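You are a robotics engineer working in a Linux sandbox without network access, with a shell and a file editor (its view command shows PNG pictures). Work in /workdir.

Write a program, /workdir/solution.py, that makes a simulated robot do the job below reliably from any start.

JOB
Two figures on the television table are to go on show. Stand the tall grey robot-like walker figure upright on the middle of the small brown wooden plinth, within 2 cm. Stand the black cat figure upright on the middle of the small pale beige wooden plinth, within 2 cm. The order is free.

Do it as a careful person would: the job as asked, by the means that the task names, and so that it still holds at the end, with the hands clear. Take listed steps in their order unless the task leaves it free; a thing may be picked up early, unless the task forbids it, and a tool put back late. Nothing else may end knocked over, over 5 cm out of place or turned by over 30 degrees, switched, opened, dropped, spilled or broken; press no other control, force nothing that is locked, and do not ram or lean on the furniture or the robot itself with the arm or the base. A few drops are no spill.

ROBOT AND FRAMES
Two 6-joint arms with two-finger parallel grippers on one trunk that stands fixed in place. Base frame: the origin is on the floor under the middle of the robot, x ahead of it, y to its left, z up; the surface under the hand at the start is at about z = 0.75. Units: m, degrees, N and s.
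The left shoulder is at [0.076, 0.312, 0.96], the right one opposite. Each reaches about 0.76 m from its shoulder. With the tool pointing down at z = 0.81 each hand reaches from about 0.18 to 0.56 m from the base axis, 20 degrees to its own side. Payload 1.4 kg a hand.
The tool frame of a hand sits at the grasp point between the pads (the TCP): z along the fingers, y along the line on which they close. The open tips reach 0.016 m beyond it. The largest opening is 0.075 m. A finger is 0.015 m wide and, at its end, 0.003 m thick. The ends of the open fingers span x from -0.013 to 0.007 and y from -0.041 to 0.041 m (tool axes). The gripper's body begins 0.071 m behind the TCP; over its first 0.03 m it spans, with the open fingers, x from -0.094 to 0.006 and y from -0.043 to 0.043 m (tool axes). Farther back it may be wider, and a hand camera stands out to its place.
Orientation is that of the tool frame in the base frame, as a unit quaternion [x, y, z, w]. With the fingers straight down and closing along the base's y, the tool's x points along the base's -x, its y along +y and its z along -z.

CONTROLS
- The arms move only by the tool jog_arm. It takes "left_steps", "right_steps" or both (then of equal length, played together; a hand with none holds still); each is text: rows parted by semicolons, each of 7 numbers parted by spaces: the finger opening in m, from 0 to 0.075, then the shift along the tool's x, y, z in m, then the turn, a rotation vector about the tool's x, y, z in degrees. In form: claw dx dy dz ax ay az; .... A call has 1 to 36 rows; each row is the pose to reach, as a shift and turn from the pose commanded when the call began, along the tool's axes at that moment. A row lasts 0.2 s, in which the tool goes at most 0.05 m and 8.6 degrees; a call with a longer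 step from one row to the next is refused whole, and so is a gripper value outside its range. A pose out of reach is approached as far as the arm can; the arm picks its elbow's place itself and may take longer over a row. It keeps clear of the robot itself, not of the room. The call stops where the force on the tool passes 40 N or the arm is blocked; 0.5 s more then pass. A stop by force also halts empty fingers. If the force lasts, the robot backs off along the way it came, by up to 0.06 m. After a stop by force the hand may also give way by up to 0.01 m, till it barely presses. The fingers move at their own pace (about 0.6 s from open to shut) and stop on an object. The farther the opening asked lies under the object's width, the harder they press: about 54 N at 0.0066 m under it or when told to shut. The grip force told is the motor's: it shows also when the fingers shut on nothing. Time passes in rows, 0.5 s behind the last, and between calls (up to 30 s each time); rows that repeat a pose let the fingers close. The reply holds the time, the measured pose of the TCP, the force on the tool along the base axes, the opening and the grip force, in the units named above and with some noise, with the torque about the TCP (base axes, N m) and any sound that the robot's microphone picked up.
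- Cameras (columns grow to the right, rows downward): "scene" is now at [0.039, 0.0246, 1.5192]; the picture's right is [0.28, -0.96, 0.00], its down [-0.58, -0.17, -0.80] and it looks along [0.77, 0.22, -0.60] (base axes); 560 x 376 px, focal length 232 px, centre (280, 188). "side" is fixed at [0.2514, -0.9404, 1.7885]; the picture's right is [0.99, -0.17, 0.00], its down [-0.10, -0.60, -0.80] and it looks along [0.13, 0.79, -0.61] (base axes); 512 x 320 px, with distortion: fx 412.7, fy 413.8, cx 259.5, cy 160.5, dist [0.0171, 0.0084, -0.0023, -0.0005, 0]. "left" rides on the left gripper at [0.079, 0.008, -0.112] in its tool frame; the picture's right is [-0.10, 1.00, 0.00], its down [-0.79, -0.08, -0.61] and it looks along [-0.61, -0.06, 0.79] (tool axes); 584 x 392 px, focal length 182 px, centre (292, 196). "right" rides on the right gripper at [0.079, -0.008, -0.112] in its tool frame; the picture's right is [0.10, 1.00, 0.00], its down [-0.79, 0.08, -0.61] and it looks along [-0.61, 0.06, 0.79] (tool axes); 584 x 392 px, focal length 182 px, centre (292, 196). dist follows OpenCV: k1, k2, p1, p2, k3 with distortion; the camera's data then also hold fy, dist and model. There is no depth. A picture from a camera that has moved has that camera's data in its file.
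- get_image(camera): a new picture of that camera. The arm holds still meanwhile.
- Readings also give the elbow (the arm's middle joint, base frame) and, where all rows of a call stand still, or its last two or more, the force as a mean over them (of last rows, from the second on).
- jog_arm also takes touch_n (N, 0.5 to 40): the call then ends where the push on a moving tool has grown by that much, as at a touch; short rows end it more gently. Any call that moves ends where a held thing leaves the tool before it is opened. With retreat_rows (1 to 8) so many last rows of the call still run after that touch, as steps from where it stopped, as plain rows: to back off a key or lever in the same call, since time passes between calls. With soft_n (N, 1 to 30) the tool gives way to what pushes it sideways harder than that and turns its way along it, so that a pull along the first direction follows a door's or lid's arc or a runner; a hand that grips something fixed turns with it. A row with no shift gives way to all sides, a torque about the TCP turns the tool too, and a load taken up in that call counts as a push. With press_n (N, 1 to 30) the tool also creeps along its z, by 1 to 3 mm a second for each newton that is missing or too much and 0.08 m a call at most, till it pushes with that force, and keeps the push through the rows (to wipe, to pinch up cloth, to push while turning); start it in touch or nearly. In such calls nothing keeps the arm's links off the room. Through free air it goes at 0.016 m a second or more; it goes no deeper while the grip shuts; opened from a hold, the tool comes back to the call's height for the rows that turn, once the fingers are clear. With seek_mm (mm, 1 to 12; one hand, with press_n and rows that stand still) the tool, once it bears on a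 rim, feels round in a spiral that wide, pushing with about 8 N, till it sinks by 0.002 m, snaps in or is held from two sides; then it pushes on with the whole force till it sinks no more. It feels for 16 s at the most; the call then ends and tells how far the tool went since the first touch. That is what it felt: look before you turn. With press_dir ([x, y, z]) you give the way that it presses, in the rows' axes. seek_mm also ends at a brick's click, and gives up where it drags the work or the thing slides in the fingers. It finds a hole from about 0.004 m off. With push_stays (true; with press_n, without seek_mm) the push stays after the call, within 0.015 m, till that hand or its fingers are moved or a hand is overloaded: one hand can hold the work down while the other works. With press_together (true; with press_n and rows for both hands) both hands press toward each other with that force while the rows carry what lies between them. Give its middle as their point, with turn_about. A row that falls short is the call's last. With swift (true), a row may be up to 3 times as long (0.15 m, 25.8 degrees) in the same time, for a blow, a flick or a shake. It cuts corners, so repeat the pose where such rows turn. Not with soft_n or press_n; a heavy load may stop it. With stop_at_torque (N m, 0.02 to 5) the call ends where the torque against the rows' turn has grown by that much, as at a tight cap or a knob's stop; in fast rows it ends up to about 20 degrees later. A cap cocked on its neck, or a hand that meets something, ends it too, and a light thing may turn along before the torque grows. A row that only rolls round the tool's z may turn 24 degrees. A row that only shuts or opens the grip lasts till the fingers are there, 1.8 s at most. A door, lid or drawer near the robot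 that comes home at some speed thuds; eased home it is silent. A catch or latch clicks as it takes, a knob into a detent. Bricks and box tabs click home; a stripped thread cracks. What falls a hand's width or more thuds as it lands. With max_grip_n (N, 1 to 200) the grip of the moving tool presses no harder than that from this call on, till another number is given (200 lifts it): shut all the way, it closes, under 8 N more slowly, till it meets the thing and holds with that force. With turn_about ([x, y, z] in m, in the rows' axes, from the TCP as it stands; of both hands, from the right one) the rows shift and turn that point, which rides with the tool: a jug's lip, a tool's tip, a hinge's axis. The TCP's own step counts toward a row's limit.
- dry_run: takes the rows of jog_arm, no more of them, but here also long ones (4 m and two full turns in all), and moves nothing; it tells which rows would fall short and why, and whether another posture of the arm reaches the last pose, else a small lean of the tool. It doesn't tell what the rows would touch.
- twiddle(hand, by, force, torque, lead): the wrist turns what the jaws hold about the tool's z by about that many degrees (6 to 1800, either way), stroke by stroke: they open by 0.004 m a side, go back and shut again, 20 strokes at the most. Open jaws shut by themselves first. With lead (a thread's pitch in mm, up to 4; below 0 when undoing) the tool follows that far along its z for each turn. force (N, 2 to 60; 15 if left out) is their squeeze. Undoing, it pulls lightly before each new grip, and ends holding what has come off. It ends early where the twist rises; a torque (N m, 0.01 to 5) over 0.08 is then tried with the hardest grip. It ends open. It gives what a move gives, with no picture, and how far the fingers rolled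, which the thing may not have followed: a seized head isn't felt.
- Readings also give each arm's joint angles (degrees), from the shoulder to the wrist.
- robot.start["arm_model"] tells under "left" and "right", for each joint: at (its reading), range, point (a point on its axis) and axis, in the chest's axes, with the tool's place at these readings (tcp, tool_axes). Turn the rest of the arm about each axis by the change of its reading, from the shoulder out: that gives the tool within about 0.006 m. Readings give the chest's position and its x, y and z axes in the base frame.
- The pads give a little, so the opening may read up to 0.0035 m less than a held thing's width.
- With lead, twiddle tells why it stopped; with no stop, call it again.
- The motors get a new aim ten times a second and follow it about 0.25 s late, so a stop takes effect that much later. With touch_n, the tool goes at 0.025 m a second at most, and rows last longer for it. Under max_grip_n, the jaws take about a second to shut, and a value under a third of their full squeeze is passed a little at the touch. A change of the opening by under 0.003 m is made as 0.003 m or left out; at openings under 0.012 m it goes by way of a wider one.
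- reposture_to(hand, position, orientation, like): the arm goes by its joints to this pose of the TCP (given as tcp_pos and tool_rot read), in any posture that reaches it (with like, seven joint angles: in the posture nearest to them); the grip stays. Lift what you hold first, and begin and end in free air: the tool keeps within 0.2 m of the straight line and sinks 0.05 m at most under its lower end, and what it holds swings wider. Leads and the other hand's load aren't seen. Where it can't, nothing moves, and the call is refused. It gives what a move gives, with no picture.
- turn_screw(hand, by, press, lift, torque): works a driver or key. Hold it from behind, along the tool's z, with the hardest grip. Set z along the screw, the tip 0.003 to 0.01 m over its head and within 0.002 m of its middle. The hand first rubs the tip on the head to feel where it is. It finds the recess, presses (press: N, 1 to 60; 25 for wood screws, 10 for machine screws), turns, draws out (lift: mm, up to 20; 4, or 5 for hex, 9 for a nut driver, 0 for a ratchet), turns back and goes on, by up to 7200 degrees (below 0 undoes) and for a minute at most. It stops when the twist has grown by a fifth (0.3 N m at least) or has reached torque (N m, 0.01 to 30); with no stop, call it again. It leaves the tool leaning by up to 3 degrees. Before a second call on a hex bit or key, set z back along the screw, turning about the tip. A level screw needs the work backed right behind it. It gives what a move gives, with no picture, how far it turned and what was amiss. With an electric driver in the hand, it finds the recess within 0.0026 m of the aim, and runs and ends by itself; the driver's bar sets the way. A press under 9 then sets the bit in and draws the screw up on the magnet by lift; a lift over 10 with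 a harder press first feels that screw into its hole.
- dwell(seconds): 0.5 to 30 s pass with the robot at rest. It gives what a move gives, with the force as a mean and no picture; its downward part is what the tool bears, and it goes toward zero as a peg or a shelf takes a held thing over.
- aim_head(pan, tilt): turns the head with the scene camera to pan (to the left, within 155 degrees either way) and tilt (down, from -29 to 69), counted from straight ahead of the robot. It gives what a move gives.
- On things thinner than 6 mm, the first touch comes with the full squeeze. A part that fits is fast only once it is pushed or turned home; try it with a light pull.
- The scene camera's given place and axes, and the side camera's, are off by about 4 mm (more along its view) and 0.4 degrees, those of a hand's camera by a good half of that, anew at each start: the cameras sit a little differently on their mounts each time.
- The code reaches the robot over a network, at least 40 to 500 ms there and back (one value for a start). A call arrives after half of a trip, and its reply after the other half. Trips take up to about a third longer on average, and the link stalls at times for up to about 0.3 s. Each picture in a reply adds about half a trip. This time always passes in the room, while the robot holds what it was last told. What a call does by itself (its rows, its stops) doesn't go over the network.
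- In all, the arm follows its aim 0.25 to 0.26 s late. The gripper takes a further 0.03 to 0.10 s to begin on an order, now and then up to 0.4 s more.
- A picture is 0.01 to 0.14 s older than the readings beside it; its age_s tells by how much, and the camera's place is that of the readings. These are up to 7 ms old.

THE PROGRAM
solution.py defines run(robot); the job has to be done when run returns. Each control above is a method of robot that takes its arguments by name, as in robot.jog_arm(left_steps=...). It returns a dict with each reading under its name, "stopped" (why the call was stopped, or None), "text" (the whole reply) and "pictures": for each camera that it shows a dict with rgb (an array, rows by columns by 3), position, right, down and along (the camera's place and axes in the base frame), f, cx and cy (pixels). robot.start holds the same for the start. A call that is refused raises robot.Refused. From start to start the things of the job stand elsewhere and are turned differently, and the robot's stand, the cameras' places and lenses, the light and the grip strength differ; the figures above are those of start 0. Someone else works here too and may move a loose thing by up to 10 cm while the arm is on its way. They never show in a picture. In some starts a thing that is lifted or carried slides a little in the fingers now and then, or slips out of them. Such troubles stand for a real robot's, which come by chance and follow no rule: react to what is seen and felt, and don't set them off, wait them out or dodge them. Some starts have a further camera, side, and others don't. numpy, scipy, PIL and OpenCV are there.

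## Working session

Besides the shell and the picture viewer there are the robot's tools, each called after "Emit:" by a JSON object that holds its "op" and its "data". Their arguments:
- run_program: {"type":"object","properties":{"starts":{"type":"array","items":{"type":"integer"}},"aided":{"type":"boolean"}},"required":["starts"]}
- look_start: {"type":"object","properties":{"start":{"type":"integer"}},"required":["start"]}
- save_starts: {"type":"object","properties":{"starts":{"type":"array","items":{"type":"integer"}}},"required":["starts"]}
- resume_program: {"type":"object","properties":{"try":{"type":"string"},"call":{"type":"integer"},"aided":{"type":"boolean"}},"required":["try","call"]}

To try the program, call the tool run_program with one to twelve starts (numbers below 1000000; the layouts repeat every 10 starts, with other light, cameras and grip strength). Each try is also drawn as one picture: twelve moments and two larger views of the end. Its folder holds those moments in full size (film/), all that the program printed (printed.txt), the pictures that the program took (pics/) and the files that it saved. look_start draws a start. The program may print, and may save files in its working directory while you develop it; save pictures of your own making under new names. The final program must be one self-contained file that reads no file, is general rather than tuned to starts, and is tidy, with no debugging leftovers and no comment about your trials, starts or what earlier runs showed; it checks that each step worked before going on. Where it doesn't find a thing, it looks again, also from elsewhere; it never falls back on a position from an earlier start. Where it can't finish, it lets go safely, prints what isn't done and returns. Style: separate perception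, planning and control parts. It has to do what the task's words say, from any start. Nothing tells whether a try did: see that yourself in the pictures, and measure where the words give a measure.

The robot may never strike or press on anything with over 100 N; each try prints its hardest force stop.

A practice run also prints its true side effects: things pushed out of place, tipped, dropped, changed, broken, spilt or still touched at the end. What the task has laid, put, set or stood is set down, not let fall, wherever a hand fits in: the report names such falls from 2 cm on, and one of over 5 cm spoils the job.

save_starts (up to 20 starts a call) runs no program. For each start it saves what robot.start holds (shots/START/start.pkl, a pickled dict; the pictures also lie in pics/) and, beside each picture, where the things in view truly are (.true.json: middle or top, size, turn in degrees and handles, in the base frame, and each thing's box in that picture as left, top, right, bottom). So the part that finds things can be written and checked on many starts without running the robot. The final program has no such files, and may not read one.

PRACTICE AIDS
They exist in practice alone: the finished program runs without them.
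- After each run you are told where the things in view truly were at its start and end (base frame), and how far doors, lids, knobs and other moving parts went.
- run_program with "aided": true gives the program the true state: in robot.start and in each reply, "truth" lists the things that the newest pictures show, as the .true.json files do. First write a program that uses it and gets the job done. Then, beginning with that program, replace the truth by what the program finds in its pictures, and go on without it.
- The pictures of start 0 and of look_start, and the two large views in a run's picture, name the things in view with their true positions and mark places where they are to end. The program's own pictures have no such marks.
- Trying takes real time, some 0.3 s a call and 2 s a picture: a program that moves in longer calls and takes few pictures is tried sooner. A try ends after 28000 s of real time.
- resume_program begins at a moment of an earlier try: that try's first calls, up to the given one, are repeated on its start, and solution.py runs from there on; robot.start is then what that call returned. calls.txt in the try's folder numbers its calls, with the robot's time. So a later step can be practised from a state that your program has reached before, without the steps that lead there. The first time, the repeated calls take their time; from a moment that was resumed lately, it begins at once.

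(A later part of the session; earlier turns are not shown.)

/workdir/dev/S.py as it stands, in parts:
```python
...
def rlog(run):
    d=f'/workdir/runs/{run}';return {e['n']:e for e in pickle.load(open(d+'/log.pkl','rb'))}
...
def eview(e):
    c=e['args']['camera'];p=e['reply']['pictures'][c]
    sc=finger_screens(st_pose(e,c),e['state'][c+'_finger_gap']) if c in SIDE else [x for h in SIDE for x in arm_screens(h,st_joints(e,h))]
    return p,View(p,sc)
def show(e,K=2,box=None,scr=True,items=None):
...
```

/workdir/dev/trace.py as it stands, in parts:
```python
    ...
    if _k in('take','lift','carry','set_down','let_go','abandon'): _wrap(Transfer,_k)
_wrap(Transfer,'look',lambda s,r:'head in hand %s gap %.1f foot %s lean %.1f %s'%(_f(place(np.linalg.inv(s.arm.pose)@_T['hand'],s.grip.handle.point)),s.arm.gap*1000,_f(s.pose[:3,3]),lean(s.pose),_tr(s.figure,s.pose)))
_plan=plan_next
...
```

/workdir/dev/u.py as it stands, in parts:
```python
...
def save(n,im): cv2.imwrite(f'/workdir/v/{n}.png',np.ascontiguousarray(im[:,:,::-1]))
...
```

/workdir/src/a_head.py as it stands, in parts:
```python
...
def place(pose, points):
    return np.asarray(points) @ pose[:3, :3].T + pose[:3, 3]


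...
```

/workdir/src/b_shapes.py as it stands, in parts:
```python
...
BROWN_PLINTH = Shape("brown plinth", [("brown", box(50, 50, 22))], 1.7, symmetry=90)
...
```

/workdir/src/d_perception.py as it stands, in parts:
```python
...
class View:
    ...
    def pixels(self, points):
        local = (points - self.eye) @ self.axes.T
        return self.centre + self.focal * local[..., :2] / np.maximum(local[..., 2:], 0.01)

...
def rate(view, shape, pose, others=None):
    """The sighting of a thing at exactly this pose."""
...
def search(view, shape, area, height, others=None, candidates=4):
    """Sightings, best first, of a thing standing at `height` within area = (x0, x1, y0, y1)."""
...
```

Emit:
{"op": "run_program", "data": {"starts": [30,32,33,34,35,39], "aided": true}}

```text
start 30: the program ran to its end; ended at 265 s after 230 calls; force stops 0; side effects: none; picture: runs/020_start30/film.png
truly, at the start (base frame, m): walker figure middle [0.69, 0.145, 1.049], turned -100.0 degrees; plinth middle [0.42, 0.3, 0.966], turned 0.0 degrees; cat figure middle [0.566, 0.108, 1.032], turned 70.0 degrees; plinth middle [0.453, 0.077, 0.966], turned -15.0 degrees; sticky note pad middle [0.325, -0.41, 0.753], turned -70.0 degrees; disc mailer middle [0.455, -0.49, 0.756], turned 2.0 degrees; sticky note pad middle [0.322, -0.52, 0.753], turned -115.0 degrees; remote control power key middle [0.514, -0.077, 0.976], slid to -0.0 (shut 0.0, open 0.003); remote control input key middle [0.551, -0.084, 0.976], slid to -0.0 (shut 0.0, open 0.003); remote control middle [0.585, -0.09, 0.963], turned 80.0 degrees; remote control louder key middle [0.585, -0.09, 0.976], slid to -0.0 (shut 0.0, open 0.003); tent card middle [0.525, 0.43, 0.978], turned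 -35.0 degrees; tent card middle [0.437, 0.69, 0.987], turned -35.0 degrees; remote control quieter key middle [0.619, -0.096, 0.976], slid to -0.0 (shut 0.0, open 0.003); audio mixer mic pan knob middle [0.408, -0.63, 0.791], turned to 135.0 degrees (shut 0.0, open 270.0); audio mixer mic bass knob middle [0.433, -0.63, 0.794], turned to 135.0 degrees (shut 0.0, open 270.0)
truly, at the end (base frame, m): walker figure middle [0.425, 0.304, 1.071], turned -88.0 degrees; plinth middle [0.42, 0.3, 0.966], turned 0.0 degrees; cat figure middle [0.451, 0.085, 1.054], turned 48.0 degrees; plinth middle [0.453, 0.077, 0.966], turned -15.0 degrees; tent card middle [0.525, 0.43, 0.978], turned -35.0 degrees; tent card middle [0.437, 0.69, 0.987], turned -35.0 degrees; television middle [0.643, 0.68, 1.266], turned -70.0 degrees
truly, parts that move: remote control power key slides from 0 (shut) to 3 (open) mm: -0 at the start, -0 to -0 on the way, -0 at the end; remote control input key slides from 0 (shut) to 3 (open) mm: -0 at the start, -0 to -0 on the way, -0 at the end; remote control louder key slides from 0 (shut) to 3 (open) mm: -0 at the start, -0 to -0 on the way, -0 at the end; remote control quieter key slides from 0 (shut) to 3 (open) mm: -0 at the start, -0 to -0 on the way, -0 at the end; audio mixer mic pan knob turns from 0 (shut) to 270 (open) degrees: 135 at the start, 135 to 135 on the way, 135 at the end; audio mixer mic bass knob turns from 0 (shut) to 270 (open) degrees: 135 at the start, 135 to 135 on the way, 135 at the end; audio mixer mic level knob turns from 0 (shut) to 270 (open) degrees: 0 at the start, 0 to 0 on the way, 0 at the end; audio mixer mic treble knob turns from 0 (shut) to 270 (open) degrees: 135 at the start, 135 to 135 on the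 way, 135 at the end
MODE fig_take
Setback: the cat doesn't come to stand on its plinth.
Setback: something was moved. | calls 230 cpu 48 wall 468

start 32: the program ran to its end; ended at 131 s after 112 calls; force stops 0; side effects: none; picture: runs/020_start32/film.png
truly, at the start (base frame, m): walker figure middle [0.69, 0.045, 1.049], turned -100.0 degrees; plinth middle [0.42, 0.2, 0.966], turned 0.0 degrees; cat figure middle [0.577, 0.001, 1.032], turned -127.0 degrees; plinth middle [0.466, 0.01, 0.966], turned -114.0 degrees; sticky note pad middle [0.325, -0.51, 0.753], turned -70.0 degrees; disc mailer middle [0.455, -0.59, 0.756], turned 2.0 degrees; tent card middle [0.437, 0.59, 0.987], turned -35.0 degrees; sticky note pad middle [0.322, -0.62, 0.753], turned -115.0 degrees; remote control power key middle [0.514, -0.177, 0.976], slid to -0.0 (shut 0.0, open 0.003); remote control input key middle [0.551, -0.184, 0.976], slid to -0.0 (shut 0.0, open 0.003); remote control middle [0.585, -0.19, 0.963], turned 80.0 degrees; remote control louder key middle [0.585, -0.19, 0.976], slid to -0.0 (shut 0.0, open 0.003); tent card middle [0.525, 0.33, 0.978], turned -35.0 degrees; walker figure middle [0.398, 0.749, 1.059], turned -70.0 degrees; remote control quieter key middle [0.619, -0.196, 0.976], slid to -0.0 (shut 0.0, open 0.003); audio mixer mic pan knob middle [0.408, -0.73, 0.791], turned to 135.0 degrees (shut 0.0, open 270.0)
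truly, at the end (base frame, m): walker figure middle [0.423, 0.201, 1.071], turned -68.0 degrees; plinth middle [0.42, 0.2, 0.966], turned 0.0 degrees; cat figure middle [0.465, 0.01, 1.054], turned -121.0 degrees; plinth middle [0.466, 0.01, 0.966], turned -114.0 degrees; tent card middle [0.437, 0.59, 0.987], turned -35.0 degrees; tent card middle [0.525, 0.33, 0.978], turned -35.0 degrees; walker figure middle [0.398, 0.749, 1.059], turned -70.0 degrees; television middle [0.643, 0.58, 1.266], turned -70.0 degrees; remote control power key middle [0.514, -0.177, 0.976], slid to -0.0 (shut 0.0, open 0.003)
truly, parts that move: remote control power key slides from 0 (shut) to 3 (open) mm: -0 at the start, -0 to -0 on the way, -0 at the end; remote control input key slides from 0 (shut) to 3 (open) mm: -0 at the start, -0 to -0 on the way, -0 at the end; remote control louder key slides from 0 (shut) to 3 (open) mm: -0 at the start, -0 to -0 on the way, -0 at the end; remote control quieter key slides from 0 (shut) to 3 (open) mm: -0 at the start, -0 to -0 on the way, -0 at the end; audio mixer mic pan knob turns from 0 (shut) to 270 (open) degrees: 135 at the start, 135 to 135 on the way, 135 at the end; audio mixer mic bass knob turns from 0 (shut) to 270 (open) degrees: 135 at the start, 135 to 135 on the way, 135 at the end; audio mixer mic treble knob turns from 0 (shut) to 270 (open) degrees: 135 at the start, 135 to 135 on the way, 135 at the end; television speaker volume knob turns from 0 (shut) to 270 (open) degrees: 135 at the start, 135 to 135 on the way, 135 at the end
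MODE plinth_carry
 | calls 112 cpu 22 wall 318

start 33: the program ran to its end; ended at 174 s after 132 calls; force stops 0; side effects: none; picture: runs/020_start33/film.png
truly, at the start (base frame, m): walker figure middle [0.69, 0.095, 1.049], turned -100.0 degrees; plinth middle [0.42, 0.25, 0.966], turned 0.0 degrees; cat figure middle [0.536, 0.022, 1.032], turned -82.0 degrees; plinth middle [0.419, 0.063, 0.966], turned 84.0 degrees; sticky note pad middle [0.325, -0.46, 0.753], turned -70.0 degrees; remote control power key middle [0.514, -0.127, 0.976], slid to -0.0 (shut 0.0, open 0.003); remote control input key middle [0.551, -0.134, 0.976], slid to -0.0 (shut 0.0, open 0.003); remote control middle [0.585, -0.14, 0.963], turned 80.0 degrees; remote control louder key middle [0.585, -0.14, 0.976], slid to -0.0 (shut 0.0, open 0.003); tent card middle [0.437, 0.64, 0.987], turned -35.0 degrees; disc mailer middle [0.455, -0.54, 0.756], turned 2.0 degrees; remote control quieter key middle [0.619, -0.146, 0.976], slid to -0.0 (shut 0.0, open 0.003); tent card middle [0.525, 0.38, 0.978], turned -35.0 degrees; sticky note pad middle [0.322, -0.57, 0.753], turned -115.0 degrees; walker figure middle [0.398, 0.799, 1.059], turned -70.0 degrees; television speaker volume knob middle [0.692, -0.131, 1.09], turned to 135.0 degrees (shut 0.0, open 270.0)
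truly, at the end (base frame, m): walker figure middle [0.422, 0.249, 1.071], turned -94.0 degrees; plinth middle [0.42, 0.25, 0.966], turned 0.0 degrees; cat figure middle [0.427, 0.062, 1.054], turned -55.0 degrees; plinth middle [0.419, 0.063, 0.966], turned 84.0 degrees; tent card middle [0.437, 0.64, 0.987], turned -35.0 degrees; tent card middle [0.525, 0.38, 0.978], turned -35.0 degrees; television middle [0.643, 0.63, 1.266], turned -70.0 degrees; walker figure middle [0.398, 0.799, 1.059], turned -70.0 degrees
truly, parts that move: remote control power key slides from 0 (shut) to 3 (open) mm: -0 at the start, -0 to -0 on the way, -0 at the end; remote control input key slides from 0 (shut) to 3 (open) mm: -0 at the start, -0 to -0 on the way, -0 at the end; remote control louder key slides from 0 (shut) to 3 (open) mm: -0 at the start, -0 to -0 on the way, -0 at the end; remote control quieter key slides from 0 (shut) to 3 (open) mm: -0 at the start, -0 to -0 on the way, -0 at the end; television speaker volume knob turns from 0 (shut) to 270 (open) degrees: 135 at the start, 135 to 135 on the way, 135 at the end; television power key slides from 0 (shut) to 3 (open) mm: -0 at the start, -0 to -0 on the way, -0 at the end
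MODE plinth_late
 | calls 132 cpu 25 wall 387

start 34: the program ran to its end; ended at 273 s after 160 calls; force stops 0; side effects: none; picture: runs/020_start34/film.png
truly, at the start (base frame, m): walker figure middle [0.69, 0.045, 1.049], turned -100.0 degrees; plinth middle [0.42, 0.2, 0.966], turned 0.0 degrees; cat figure middle [0.488, -0.085, 1.032], turned 147.0 degrees; plinth middle [0.433, 0.015, 0.966], turned -1.0 degrees; sticky note pad middle [0.325, -0.51, 0.753], turned -70.0 degrees; disc mailer middle [0.455, -0.59, 0.756], turned 2.0 degrees; tent card middle [0.437, 0.59, 0.987], turned -35.0 degrees; sticky note pad middle [0.322, -0.62, 0.753], turned -115.0 degrees; remote control power key middle [0.514, -0.177, 0.976], slid to -0.0 (shut 0.0, open 0.003); remote control input key middle [0.551, -0.184, 0.976], slid to -0.0 (shut 0.0, open 0.003); remote control middle [0.585, -0.19, 0.963], turned 80.0 degrees; remote control louder key middle [0.585, -0.19, 0.976], slid to -0.0 (shut 0.0, open 0.003); tent card middle [0.525, 0.33, 0.978], turned -35.0 degrees; walker figure middle [0.398, 0.749, 1.059], turned -70.0 degrees; remote control quieter key middle [0.619, -0.196, 0.976], slid to -0.0 (shut 0.0, open 0.003); audio mixer mic pan knob middle [0.408, -0.73, 0.791], turned to 135.0 degrees (shut 0.0, open 270.0)
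truly, at the end (base frame, m): walker figure middle [0.425, 0.201, 1.071], turned -94.0 degrees; plinth middle [0.42, 0.2, 0.966], turned 0.0 degrees; cat figure middle [0.434, 0.018, 1.054], turned 159.0 degrees; plinth middle [0.433, 0.015, 0.966], turned -1.0 degrees; tent card middle [0.437, 0.59, 0.987], turned -35.0 degrees; tent card middle [0.525, 0.33, 0.978], turned -35.0 degrees; walker figure middle [0.398, 0.749, 1.059], turned -70.0 degrees; television middle [0.643, 0.58, 1.266], turned -70.0 degrees
truly, parts that move: remote control power key slides from 0 (shut) to 3 (open) mm: -0 at the start, -0 to -0 on the way, -0 at the end; remote control input key slides from 0 (shut) to 3 (open) mm: -0 at the start, -0 to -0 on the way, -0 at the end; remote control louder key slides from 0 (shut) to 3 (open) mm: -0 at the start, -0 to -0 on the way, -0 at the end; remote control quieter key slides from 0 (shut) to 3 (open) mm: -0 at the start, -0 to -0 on the way, -0 at the end; audio mixer mic pan knob turns from 0 (shut) to 270 (open) degrees: 135 at the start, 135 to 135 on the way, 135 at the end; audio mixer mic bass knob turns from 0 (shut) to 270 (open) degrees: 135 at the start, 135 to 135 on the way, 135 at the end; audio mixer mic treble knob turns from 0 (shut) to 270 (open) degrees: 135 at the start, 135 to 135 on the way, 135 at the end; television speaker volume knob turns from 0 (shut) to 270 (open) degrees: 135 at the start, 135 to 135 on the way, 135 at the end
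MODE hidden
#91 t158   ! slid
Setback: the cat has slid in the fingers. | calls 160 cpu 44 wall 428

start 35: the program ran to its end; ended at 208 s after 210 calls; force stops 0; side effects: none; picture: runs/020_start35/film.png
truly, at the start (base frame, m): walker figure middle [0.69, 0.045, 1.049], turned -100.0 degrees; plinth middle [0.42, 0.2, 0.966], turned 0.0 degrees; cat figure middle [0.555, 0.007, 1.032], turned 178.0 degrees; plinth middle [0.459, 0.008, 0.966], turned 64.0 degrees; sticky note pad middle [0.325, -0.51, 0.753], turned -70.0 degrees; disc mailer middle [0.455, -0.59, 0.756], turned 2.0 degrees; tent card middle [0.437, 0.59, 0.987], turned -35.0 degrees; sticky note pad middle [0.322, -0.62, 0.753], turned -115.0 degrees; remote control power key middle [0.514, -0.177, 0.976], slid to -0.0 (shut 0.0, open 0.003); remote control input key middle [0.551, -0.184, 0.976], slid to -0.0 (shut 0.0, open 0.003); remote control middle [0.585, -0.19, 0.963], turned 80.0 degrees; remote control louder key middle [0.585, -0.19, 0.976], slid to -0.0 (shut 0.0, open 0.003); walker figure middle [0.398, 0.749, 1.059], turned -70.0 degrees; tent card middle [0.525, 0.33, 0.978], turned -35.0 degrees; audio mixer mic pan knob middle [0.408, -0.73, 0.791], turned to 135.0 degrees (shut 0.0, open 270.0); remote control quieter key middle [0.619, -0.196, 0.976], slid to -0.0 (shut 0.0, open 0.003)
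truly, at the end (base frame, m): walker figure middle [0.427, 0.201, 1.071], turned -86.0 degrees; plinth middle [0.42, 0.2, 0.966], turned 0.0 degrees; cat figure middle [0.457, 0.0, 1.054], turned -142.0 degrees; plinth middle [0.459, 0.008, 0.966], turned 64.0 degrees; tent card middle [0.437, 0.59, 0.987], turned -35.0 degrees; tent card middle [0.525, 0.33, 0.978], turned -35.0 degrees; walker figure middle [0.398, 0.749, 1.059], turned -70.0 degrees; television middle [0.643, 0.58, 1.266], turned -70.0 degrees
truly, parts that move: remote control power key slides from 0 (shut) to 3 (open) mm: -0 at the start, -0 to -0 on the way, -0 at the end; remote control input key slides from 0 (shut) to 3 (open) mm: -0 at the start, -0 to -0 on the way, -0 at the end; remote control louder key slides from 0 (shut) to 3 (open) mm: -0 at the start, -0 to -0 on the way, -0 at the end; audio mixer mic pan knob turns from 0 (shut) to 270 (open) degrees: 135 at the start, 135 to 135 on the way, 135 at the end; remote control quieter key slides from 0 (shut) to 3 (open) mm: -0 at the start, -0 to -0 on the way, -0 at the end; audio mixer mic bass knob turns from 0 (shut) to 270 (open) degrees: 135 at the start, 135 to 135 on the way, 135 at the end; audio mixer mic treble knob turns from 0 (shut) to 270 (open) degrees: 135 at the start, 135 to 135 on the way, 135 at the end; television speaker volume knob turns from 0 (shut) to 270 (open) degrees: 135 at the start, 135 to 135 on the way, 135 at the end
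MODE bias
 | calls 210 cpu 42 wall 492

start 39: the program ran to its end; ended at 458 s after 380 calls; force stops 0; side effects: none; picture: runs/020_start39/film.png
truly, at the start (base frame, m): walker figure middle [0.69, 0.045, 1.049], turned -100.0 degrees; plinth middle [0.42, 0.2, 0.966], turned 0.0 degrees; cat figure middle [0.611, -0.089, 1.032], turned -3.0 degrees; plinth middle [0.428, 0.015, 0.966], turned -39.0 degrees; sticky note pad middle [0.325, -0.51, 0.753], turned -70.0 degrees; disc mailer middle [0.455, -0.59, 0.756], turned 2.0 degrees; tent card middle [0.437, 0.59, 0.987], turned -35.0 degrees; sticky note pad middle [0.322, -0.62, 0.753], turned -115.0 degrees; remote control power key middle [0.514, -0.177, 0.976], slid to -0.0 (shut 0.0, open 0.003); remote control input key middle [0.551, -0.184, 0.976], slid to -0.0 (shut 0.0, open 0.003); remote control middle [0.585, -0.19, 0.963], turned 80.0 degrees; remote control louder key middle [0.585, -0.19, 0.976], slid to -0.0 (shut 0.0, open 0.003); tent card middle [0.525, 0.33, 0.978], turned -35.0 degrees; walker figure middle [0.398, 0.749, 1.059], turned -70.0 degrees; remote control quieter key middle [0.619, -0.196, 0.976], slid to -0.0 (shut 0.0, open 0.003); audio mixer mic level knob middle [0.383, -0.73, 0.788], turned to 0.0 degrees (shut 0.0, open 270.0)
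truly, at the end (base frame, m): walker figure middle [0.426, 0.202, 1.071], turned -98.0 degrees; plinth middle [0.42, 0.2, 0.966], turned 0.0 degrees; cat figure middle [0.428, 0.02, 1.054], turned 33.0 degrees; plinth middle [0.428, 0.015, 0.966], turned -39.0 degrees; tent card middle [0.437, 0.59, 0.987], turned -35.0 degrees; tent card middle [0.525, 0.33, 0.978], turned -35.0 degrees; walker figure middle [0.398, 0.749, 1.059], turned -70.0 degrees; television middle [0.643, 0.58, 1.266], turned -70.0 degrees; remote control power key middle [0.514, -0.177, 0.976], slid to -0.0 (shut 0.0, open 0.003)
truly, parts that move: remote control power key slides from 0 (shut) to 3 (open) mm: -0 at the start, -0 to -0 on the way, -0 at the end; remote control input key slides from 0 (shut) to 3 (open) mm: -0 at the start, -0 to -0 on the way, -0 at the end; remote control louder key slides from 0 (shut) to 3 (open) mm: -0 at the start, -0 to -0 on the way, -0 at the end; remote control quieter key slides from 0 (shut) to 3 (open) mm: -0 at the start, -0 to -0 on the way, -0 at the end; audio mixer mic level knob turns from 0 (shut) to 270 (open) degrees: 0 at the start, 0 to 0 on the way, 0 at the end; audio mixer mic pan knob turns from 0 (shut) to 270 (open) degrees: 135 at the start, 135 to 135 on the way, 135 at the end; audio mixer mic bass knob turns from 0 (shut) to 270 (open) degrees: 135 at the start, 135 to 135 on the way, 135 at the end; television speaker volume knob turns from 0 (shut) to 270 (open) degrees: 135 at the start, 135 to 135 on the way, 135 at the end
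MODE slide
Setback: pretend.
#139 t160   ! stopped stopped in row 1 (right hand): the held thing left the tool; the commanded pose is now the measured one
Setback: the fingers don't hold the cat.
Setback: pretend.
#220 t262   ! slid
Setback: the cat has slid in the fingers.
#269 t324   ! slid
Setback: the cat has slid in the fingers.
#311 t379   ! slid
Setback: the cat has slid in the fingers. | calls 380 cpu 106 wall 1271
```

```bash
cd /workdir; grep -v "fit right\|fit left\|search [lt]" runs/020_start30/trace.txt | sed -n 8,100p | cut -c1-150 | sed 's/ lag \[[^]]*\] F \[[^]]*\]//; s/head in hand //'
```

```text
#9 t12 PLAN cat left cost 0.6 pitch 32 az -8
#9 t12 Transfer.take
#11 t21    fit scene cat score 2.48 shown 0.10 at [564 116 955] d [-0 3 0] lean 0.0 err [-2 11 -0] tilt 0
#11 t21    search cat 2.30/0.11 [563 116] y-11 err [-2 10 -0] tilt 0
#11 t21    fit scene walker score 2.13 shown 0.42 at [681 152 955] d [2 0 0] lean 0.0 err [-9 7 0] tilt 0
#11 t21    search walker 2.25/0.44 [680 152] y167 2.11/0.41 [680 151] y-17 1.99/0.42 [680 153] y-7 err [-10 7 0] tilt 0
#11 t21    fit scene beige plinth score 2.92 shown 1.00 at [453 87 955] d [-0 0 0] lean 0.0 err [-0 10 0] tilt 0
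#11 t21    fit scene brown plinth score 1.92 shown 0.75 at [422 307 955] d [1 1 0] lean 0.0 err [2 7 0] tilt 0
#13 t24   go (2 calls) left at [464 127 1043] off [-1 -0 0] 0.3deg J3 108
#14 t24    fit scene cat None
#14 t24    search cat 1.42/0.11 [558 111] y1 err [-7 5 -0] tilt 0
#14 t24    fit scene walker score 1.76 shown 0.65 at [681 151 955] d [2 0 0] lean 0.0 err [-9 6 0] tilt 0
#14 t24    search walker 1.91/0.60 [681 151] y166 1.84/0.59 [681 152] y167 1.74/0.64 [681 151] y-18 err [-9 6 0] tilt 0
#14 t24    fit scene beige plinth score 2.88 shown 0.82 at [453 87 955] d [0 0 0] lean 0.0 err [-0 10 0] tilt 0
#14 t24    fit scene brown plinth None
#14 t24    search brown plinth []
#15 t24    hand cat score 1.54 d [8 -4 -12] lean 3.4 err [6 -3 -11] tilt 0
#17 t28   go (2 calls) left at [526 117 1032] off [-1 1 0] 0.3deg J3 98
#18 t28    fit scene cat None
#18 t28    search cat 1.05/0.11 [564 116] y-91 err [-1 10 -0] tilt 0
#18 t28    fit scene walker score 2.26 shown 0.26 at [681 151 955] d [2 0 0] lean 0.0 err [-9 6 0] tilt 0
#18 t28    search walker 2.22/0.27 [681 151] y-19 2.21/0.31 [680 152] y167 1.89/0.29 [681 154] y-5 err [-9 6 0] tilt 0
#18 t28    fit scene beige plinth score 3.02 shown 1.00 at [453 87 955] d [-0 -0 0] lean 0.0 err [-0 10 0] tilt 0
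#18 t28    fit scene brown plinth None
#18 t28    search brown plinth 0.49/0.31 [484 211] y-1 err [64 -89 0] tilt 0
#19 t28    hand cat score 1.64 d [2 -2 3] lean 3.3 err [5 -3 -9] tilt 0
#20 t31   go (1 calls) left at [584 104 1035] off [0 -1 1] 0.8deg J3 79
#21 t31    hand cat score 1.65 d [17 4 2] lean 4.9 err [2 -3 -6] tilt 0
#22 t33   go (1 calls) left at [598 104 1037] off [-0 -1 1] 0.0deg J3 73
#23 t33    hand cat score 1.55 d [-0 2 0] lean 4.2 err [4 -3 -6] tilt 0
#24 t36   set_fingers (1 calls) gap 0.0458 at [598 104 1037]
#25 t36    hand cat score 1.63 d [0 -2 1] lean 4.4 err [3 -3 -6] tilt 0
#25 t36 Transfer.lift
#28 t41   go (2 calls) left at [582 107 1064] off [-1 -0 1] 0.1deg J3 72
#30 t41    fit scene cat score 0.06 shown 0.16 at [570 203 982] d [2 7 0] lean 0.9 err [3 90 2] tilt 0
#30 t41    fit scene walker None
#30 t41    search walker []
#30 t41    fit scene beige plinth score 3.01 shown 1.00 at [453 87 955] d [-0 -0 0] lean 0.0 err [-0 10 0] tilt 0
#30 t41    fit scene brown plinth score 2.38 shown 0.33 at [422 317 955] d [1 10 0] lean 0.0 err [2 17 0] tilt 0
#30 t41    search brown plinth 2.36/0.33 [422 317] y0 err [2 17 0] tilt 0
#30 t41   look (2 calls) [-3 1 -7] gap 45.8 foot [568 196 982] lean 0.1 err [1 83 2] tilt 0
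#30 t41 Transfer.carry
#31 t43   go (1 calls) left at [554 81 1070] off [-0 0 2] 0.6deg J3 76
#33 t43    fit scene cat score 0.05 shown 0.17 at [543 187 988] d [1 16 0] lean 1.7 err [4 100 1] tilt 0
#33 t43    fit scene walker None
#33 t43    search walker 0.44/0.12 [585 270] y27 err [-105 125 0] tilt 0
#33 t43    fit scene beige plinth score 3.02 shown 0.75 at [453 88 955] d [0 1 0] lean 0.0 err [-0 11 0] tilt 0
#33 t43    fit scene brown plinth None
#33 t43    search brown plinth []
#33 t43   look (2 calls) [-3 1 -7] gap 45.8 foot [542 171 988] lean 0.5 err [3 84 1] tilt 0
#34 t45   go (1 calls) left at [527 54 1076] off [1 -1 -1] 0.4deg J3 77
#36 t45    fit scene cat score 0.06 shown 0.15 at [506 139 994] d [-9 -4 0] lean 2.3 err [-7 80 1] tilt 0
#36 t45    fit scene walker None
#36 t45    search walker 0.91/0.11 [557 242] y-157 0.45/0.09 [728 183] y-60 err [-133 97 0] tilt 0
#36 t45    fit scene beige plinth score 2.89 shown 0.31 at [453 89 955] d [0 1 0] lean 0.0 err [0 12 0] tilt 0
#36 t45    search beige plinth 0.19/1.00 [423 4] y0 0.18/1.00 [353 155] y1 err [-30 -73 0] tilt 0
#36 t45    fit scene brown plinth None
#36 t45    search brown plinth []
#36 t45   look (2 calls) [-3 1 -7] gap 45.8 foot [514 144 994] lean 0.2 err [2 85 1] tilt 0
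#37 t48   go (1 calls) left at [463 -4 1079] off [0 -0 2] 0.6deg J3 81
#39 t48    fit scene cat None
#39 t48    fit scene walker score 2.20 shown 0.49 at [679 151 955] d [0 0 0] lean 0.0 err [-11 6 0] tilt 0
#39 t48    search walker 2.22/0.52 [679 151] y166 2.20/0.50 [679 151] y-15 2.15/0.50 [679 151] y-16 err [-11 6 0] tilt 0
#39 t48    fit scene beige plinth score 2.53 shown 0.47 at [454 87 955] d [1 -1 0] lean 0.0 err [1 10 0] tilt 0
#39 t48    search beige plinth 2.57/0.49 [454 87] y-14 0.17/0.42 [398 11] y18 err [1 10 0] tilt 0
#39 t48    fit scene brown plinth None
#39 t48    search brown plinth []
#39 t48   look (2 calls) [-3 1 -7] gap 45.4 foot [454 86 997] lean 0.3 err [6 85 1] tilt 1
#39 t48 Transfer.set_down
#49 t58   lower (10 calls) [14 38] -> False at [464 -2 1041]
#50 t59   go (1 calls) left at [464 -2 1070] off [-1 0 -1] 0.5deg J3 84
#59 t67   lower (9 calls) [4 28] -> False at [465 -1 1041]
#60 t69   go (1 calls) left at [462 -0 1073] off [-2 1 1] 0.2deg J3 83
#69 t77   lower (9 calls) [7 31] -> False at [462 -1 1039]
#70 t78   go (1 calls) left at [461 -1 1072] off [-1 -0 0] 0.4deg J3 84
#80 t87   lower (10 calls) [6 30] -> False at [460 -3 1040]
Setback: the cat doesn't come to stand on its plinth.
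#80 t87 Transfer.abandon
#81 t89   go (1 calls) left at [460 -1 1077] off [-0 3 -0] 0.3deg J3 83
#83 t93   go (2 calls) left at [553 84 1076] off [-2 2 -1] 0.5deg J3 74
#100 t107   lower (17 calls) [0 80] -> True at [555 83 1038]
#102 t110   set_fingers (1 calls) gap 0.0746 at [555 82 1036]
#104 t113   go (2 calls) left at [477 99 1065] off [-0 0 -1] 0.3deg J3 98
#106 t118   park (2 calls) left
#108 t119    search walker 0.29/0.94 [440 360] y-77 0.26/0.94 [442 363] y-25 0.24/0.95 [441 361] y108 err [-250 215 22] tilt 0
#108 t119    search cat 0.34/0.99 [445 82] y39 0.32/0.98 [445 80] y108 0.30/0.93 [452 93] y-73 err [-95 -9 22] tilt 0
#108 t119    search cat 1.85/1.00 [540 99] y-46 1.31/1.00 [540 98] y-91 0.97/1.00 [542 96] y88 err [-0 9 -0] tilt 0
#108 t119    search walker 2.19/0.79 [680 152] y-15 2.18/0.79 [681 152] y-15 2.15/0.81 [681 152] y-12 err [-10 7 0] tilt 0
#108 t119    search beige plinth 3.00/0.96 [453 87] y-14 0.54/1.00 [421 306] y-1 0.53/1.00 [529 439] y54 err [-0 10 0] tilt 0
#108 t119    search brown plinth 2.22/1.00 [421 306] y-1 1.33/1.00 [330 -252] y3 1.33/1.00 [330 -252] y3 err [1 6 0] tilt 0
#108 t119    search cat 1.90/0.87 [540 99] y-45 1.34/0.92 [540 98] y-91 1.16/0.81 [540 97] y18 err [-0 8 -0] tilt 0
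#108 t119    leaning? cat False
#108 t119 PLAN cat right cost 0.0 pitch 25 az 40
```

```bash
cd /workdir/dev; cat > vis.py <<'EOF'
import re,glob,numpy as np,sys
R={'cat':[],'walker':[]}
for f in sorted(sum([glob.glob(f'/workdir/runs/{p}*/trace.txt') for p in sys.argv[1:]],[])):
    cur=None
    for l in open(f):
        m=re.search(r'PLAN (cat|walker) (\w+)',l)
        if m: cur=dict(run=f.split('/')[3][1:].replace('start',''),fig=m[1],hand=m[2][0],F=[],P=[],on=0);continue
        if not cur: continue
        if 'Transfer.lift' in l: cur['on']=1
        if 'Transfer.set_down' in l and cur['on']: R[cur['fig']].append(cur);cur=None;continue
        m=re.search(r'fit scene (cat|walker|beige plinth|brown plinth) (None|score (\S+) shown (\S+))',l)
        if m and cur['on']:
            v=(float(m[3]),float(m[4])) if m[3] else (0,0)
            if m[1]==cur['fig']: cur['F'].append(v)
            elif m[1][:5]=={'cat':'beige','walker':'brown'}[cur['fig']]: cur['P'].append(v)
for k,v in R.items():
    print(k,len(v))
    for nm in 'FP':
        for j in (-1,-2):
            A=np.array([c[nm][j] for c in v if len(c[nm])>1]);print('  ',nm,j,'score',np.percentile(A[:,0],[0,5,25,50,100]).round(2),'shown',np.percentile(A[:,1],[0,5,25,50,100]).round(2))
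    for c in v:
        if max(x[1] for x in c['P'][-2:])<.7 or c['F'][-1][1]<.25: print('     ',c['run'],c['hand'],'F',c['F'][-3:],'P',c['P'][-3:])
EOF
python3 vis.py 016 017 018 019 020 | cut -c1-170; grep "brown" ../runs/015_start15/trace.txt | head -8 | cut -c1-150
```

```text
cat 34
   F -1 score [0.   1.07 1.27 1.6  2.02] shown [0.   0.13 0.18 0.2  0.5 ]
   F -2 score [0.06 1.14 1.67 1.94 2.46] shown [0.15 0.21 0.27 0.34 0.59]
   P -1 score [2.06 2.46 2.7  2.86 3.09] shown [0.39 0.41 0.42 0.46 0.58]
   P -2 score [0.   2.   3.   3.08 3.32] shown [0.  0.5 1.  1.  1. ]
      16_1 r F [(1.96, 0.36), (2.03, 0.31), (1.8, 0.2)] P [(3.02, 1.0), (3.02, 1.0), (3.03, 0.41)]
      16_13 l F [(1.64, 0.27), (1.84, 0.25), (1.36, 0.2)] P [(3.04, 1.0), (3.06, 1.0), (2.92, 0.42)]
      16_20 l F [(1.96, 0.38), (1.9, 0.39), (1.79, 0.23)] P [(3.11, 1.0), (3.11, 1.0), (2.71, 0.49)]
      16_21 r F [(2.03, 0.39), (1.99, 0.36), (1.58, 0.19)] P [(2.87, 1.0), (2.9, 1.0), (2.58, 0.49)]
      16_23 l F [(2.2, 0.31), (2.0, 0.3), (1.04, 0.16)] P [(3.26, 1.0), (3.32, 1.0), (3.0, 0.44)]
      16_25 r F [(1.79, 0.35), (1.38, 0.14)] P [(3.12, 1.0), (2.74, 0.49)]
      16_26 r F [(1.93, 0.34), (2.08, 0.32), (1.63, 0.21)] P [(3.14, 1.0), (3.16, 1.0), (2.89, 0.47)]
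      16_27 r F [(1.83, 0.35), (1.79, 0.21)] P [(3.11, 1.0), (2.73, 0.46)]
      17_1 r F [(1.86, 0.38), (2.04, 0.35), (1.92, 0.18)] P [(2.98, 1.0), (3.01, 1.0), (2.86, 0.46)]
      17_26 r F [(2.0, 0.31), (2.0, 0.29), (1.75, 0.18)] P [(3.14, 1.0), (3.13, 1.0), (2.85, 0.49)]
      17_31 r F [(1.93, 0.36), (1.9, 0.31), (1.16, 0.13)] P [(3.12, 1.0), (3.19, 1.0), (2.5, 0.56)]
      17_36 r F [(2.16, 0.38), (2.15, 0.37), (1.68, 0.23)] P [(3.18, 1.0), (3.19, 1.0), (2.94, 0.51)]
      17_37 r F [(2.13, 0.32), (2.02, 0.19)] P [(3.18, 1.0), (2.81, 0.46)]
      18_22 r F [(0.94, 0.22), (1.08, 0.16)] P [(2.96, 0.74), (2.59, 0.43)]
      19_13 l F [(1.59, 0.26), (1.84, 0.25), (1.59, 0.18)] P [(3.02, 1.0), (3.07, 1.0), (3.01, 0.41)]
      19_22 r F [(1.39, 0.41), (1.54, 0.18)] P [(2.99, 1.0), (2.06, 0.45)]
      19_26 r F [(2.12, 0.34), (2.06, 0.34), (1.7, 0.19)] P [(3.17, 1.0), (3.19, 1.0), (2.86, 0.55)]
      19_28 r F [(2.2, 0.42), (2.05, 0.34), (1.6, 0.2)] P [(3.14, 1.0), (3.19, 1.0), (2.96, 0.42)]
      19_46 r F [(1.96, 0.31), (1.88, 0.27), (1.27, 0.22)] P [(3.1, 1.0), (3.11, 1.0), (2.78, 0.57)]
      20_30 l F [(0.05, 0.17), (0.06, 0.15), (0, 0)] P [(3.02, 0.75), (2.89, 0.31), (2.53, 0.47)]
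      20_30 r F [(2.27, 0.28), (1.77, 0.14)] P [(3.05, 1.0), (2.78, 0.51)]
      20_33 r F [(1.25, 0.23), (1.25, 0.24), (1.33, 0.26)] P [(3.21, 1.0), (0.34, 0.6), (3.04, 0.42)]
      20_35 r F [(1.51, 0.27), (1.28, 0.12)] P [(2.98, 1.0), (2.88, 0.53)]
      20_35 l F [(1.24, 0.2), (1.24, 0.16)] P [(0, 0), (2.92, 0.49)]
      20_39 r F [(2.28, 0.31), (2.46, 0.27), (1.77, 0.18)] P [(3.05, 1.0), (3.11, 1.0), (3.05, 0.53)]
walker 34
   F -1 score [0.96 1.47 1.96 2.07 2.33] shown [0.26 0.27 0.33 0.38 0.57]
   F -2 score [1.4  1.77 2.05 2.15 2.32] shown [0.32 0.33 0.38 0.45 0.67]
   P -1 score [0.   0.   1.38 1.78 2.99] shown [0.   0.   0.38 0.41 0.54]
   P -2 score [0.   1.99 2.18 2.33 2.68] shown [0.   0.45 0.74 0.82 1.  ]
      16_26 l F [(1.83, 0.36), (1.84, 0.35), (1.52, 0.28)] P [(2.39, 0.92), (2.19, 0.69), (1.52, 0.48)]
      16_27 l F [(2.08, 0.33), (2.22, 0.32), (2.17, 0.36)] P [(2.54, 0.84), (2.51, 0.65), (2.02, 0.44)]
      17_26 l F [(1.29, 0.34), (1.4, 0.45), (0.96, 0.49)] P [(2.31, 0.34), (2.28, 0.4), (1.36, 0.42)]
      17_26 l F [(1.92, 0.37), (1.71, 0.38)] P [(2.09, 0.47), (0, 0)]
      19_26 l F [(1.73, 0.36), (1.76, 0.39), (1.56, 0.37)] P [(2.08, 0.68), (2.18, 0.49), (1.24, 0.37)]
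      20_33 l F [(1.87, 0.57), (1.93, 0.58), (2.0, 0.56)] P [(2.16, 1.0), (0, 0), (0, 0)]
      20_35 l F [(2.27, 0.32), (2.17, 0.33)] P [(2.0, 0.47), (0, 0)]
#9 t12    search brown plinth 2.27/1.00 [419 204] y-0 1.17/1.00 [317 -332] y2 0.75/0.74 [800 -23] y9 err [-1 4 0] tilt 0
#11 t21    fit scene brown plinth None
#11 t21    search brown plinth 3.02/0.31 [420 207] y-0 0.22/0.75 [351 210] y2 0.17/1.00 [353 103] y-2 err [-0 7 0] tilt 0
#14 t24    fit scene brown plinth score 0.22 shown 0.33 at [416 200 955] d [-3 -4 0] lean 0.0 err [-4 0 0] tilt 0
#14 t24    search brown plinth 0.24/0.81 [353 126] y3 0.23/0.87 [351 216] y7 err [-67 -74 0] tilt 0
#17 t27    fit scene brown plinth score 0.78 shown 0.85 at [419 204 955] d [-0 0 0] lean 0.0 err [-1 4 0] tilt 0
#17 t27    search brown plinth 0.79/0.83 [419 204] y1 err [-1 4 0] tilt 0
#27 t36    fit scene brown plinth score 1.90 shown 1.00 at [419 204 955] d [-0 -0 0] lean 0.0 err [-1 4 0] tilt 0
```

```bash
cd /workdir/dev; cat > t.py <<'EOF'
from S import *
L=rlog('015_start15');ims=[]
for n in (14,17,30):
    e=L[n];p,v=eview(e)
    s=[x for x in e['notes'] if x[0]=='brown plinth'][0];pose=s[1]
    r=rate(v,BROWN_PLINTH,pose);print(n,r and (r.score,r.shown))
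    u=v.pixels(place(pose,[0,0,.0])).astype(int)
    ims.append(show(e,4,(u[0]-45,u[1]-50,u[0]+45,u[1]+40),items=[(BROWN_PLINTH,pose)]))
save('t',np.hstack(ims))
EOF
python3 t.py
```

```text
14 (0.45163729786872864, np.float64(0.2711864406779661))
17 (1.7625887393951416, np.float64(0.8135593220338984))
30 (1.7406895160675049, np.float64(0.9482758620689655))
```

View /workdir/v/t.png

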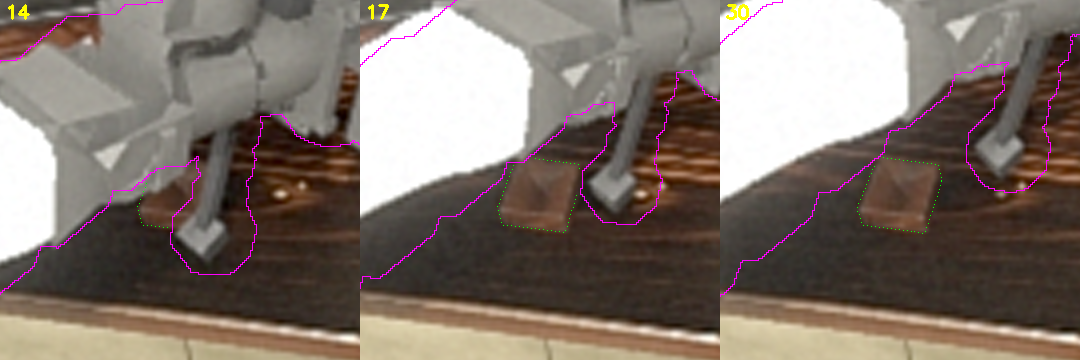

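```bash
cd /workdir/dev; python3 - <<'EOF'
import re,glob,numpy as np
S={}
for f in sorted(glob.glob('/workdir/runs/01[6-9]*/trace.txt')):
    if '017_start22' in f or '017_start46' in f: continue
    held=None
    for l in open(f):
        m=re.search(r'PLAN (cat|walker) ',l)
        if m: fig=m[1];held=None
        if 'Transfer.lift' in l: held=fig
        m=re.search(r'fit scene (cat|walker|beige plinth|brown plinth) score (\S+) shown (\S+) at \[.*?\] d \[(\S+) (\S+)',l)
        if m and m[1]!=held: S.setdefault(m[1],[]).append((float(m[2]),float(m[3]),np.hypot(float(m[4]),float(m[5]))))
for k,v in S.items():
    A=np.array(v)
    for a,b in((0,.3),(.3,.4),(.4,.5),(.5,.7),(.7,1.01)):
        B=A[(A[:,1]>=a)&(A[:,1]<b)]
        if len(B): print(k,a,b,len(B),'lowest',np.sort(B[:,0])[:5],'d max',np.sort(B[:,2])[-3:].round())
EOF
```

```text
cat 0 0.3 23 lowest [0.68 0.75 0.76 0.91 0.91] d max [3. 4. 9.]
cat 0.3 0.4 10 lowest [1.17 1.18 1.22 1.22 1.28] d max [1. 1. 1.]
cat 0.4 0.5 11 lowest [1.29 1.49 1.49 1.54 1.62] d max [1. 2. 2.]
cat 0.5 0.7 13 lowest [1.22 1.24 1.47 1.47 1.54] d max [1. 2. 2.]
cat 0.7 1.01 123 lowest [1.39 1.45 1.46 1.47 1.52] d max [1. 1. 1.]
walker 0 0.3 3 lowest [1.89 2.37 3.04] d max [1. 2. 2.]
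walker 0.3 0.4 9 lowest [1.81 1.85 1.87 1.87 1.9 ] d max [3. 3. 5.]
walker 0.4 0.5 45 lowest [1.54 1.56 1.73 1.87 1.92] d max [3. 4. 5.]
walker 0.5 0.7 95 lowest [1.48 1.5  1.54 1.56 1.62] d max [3. 4. 4.]
walker 0.7 1.01 173 lowest [1.72 1.74 1.74 1.75 1.75] d max [3. 3. 3.]
beige plinth 0.3 0.4 6 lowest [2.56 2.74 2.83 2.93 3.06] d max [1. 1. 1.]
beige plinth 0.4 0.5 28 lowest [2.06 2.2  2.29 2.4  2.49] d max [1. 1. 1.]
beige plinth 0.5 0.7 6 lowest [2.5  2.61 2.69 2.78 2.86] d max [1. 1. 1.]
beige plinth 0.7 1.01 237 lowest [2.75 2.83 2.85 2.85 2.87] d max [1. 1. 1.]
brown plinth 0 0.3 1 lowest [1.18] d max [5.]
brown plinth 0.3 0.4 16 lowest [0.64 1.24 1.35 1.53 1.75] d max [2. 3. 4.]
brown plinth 0.4 0.5 34 lowest [0.71 1.14 1.29 1.33 1.36] d max [ 6.  7. 10.]
brown plinth 0.5 0.7 18 lowest [1.14 1.35 1.38 1.54 1.62] d max [ 9.  9. 10.]
brown plinth 0.7 1.01 433 lowest [1.57 1.57 1.73 1.78 1.82] d max [2. 2. 3.]
```

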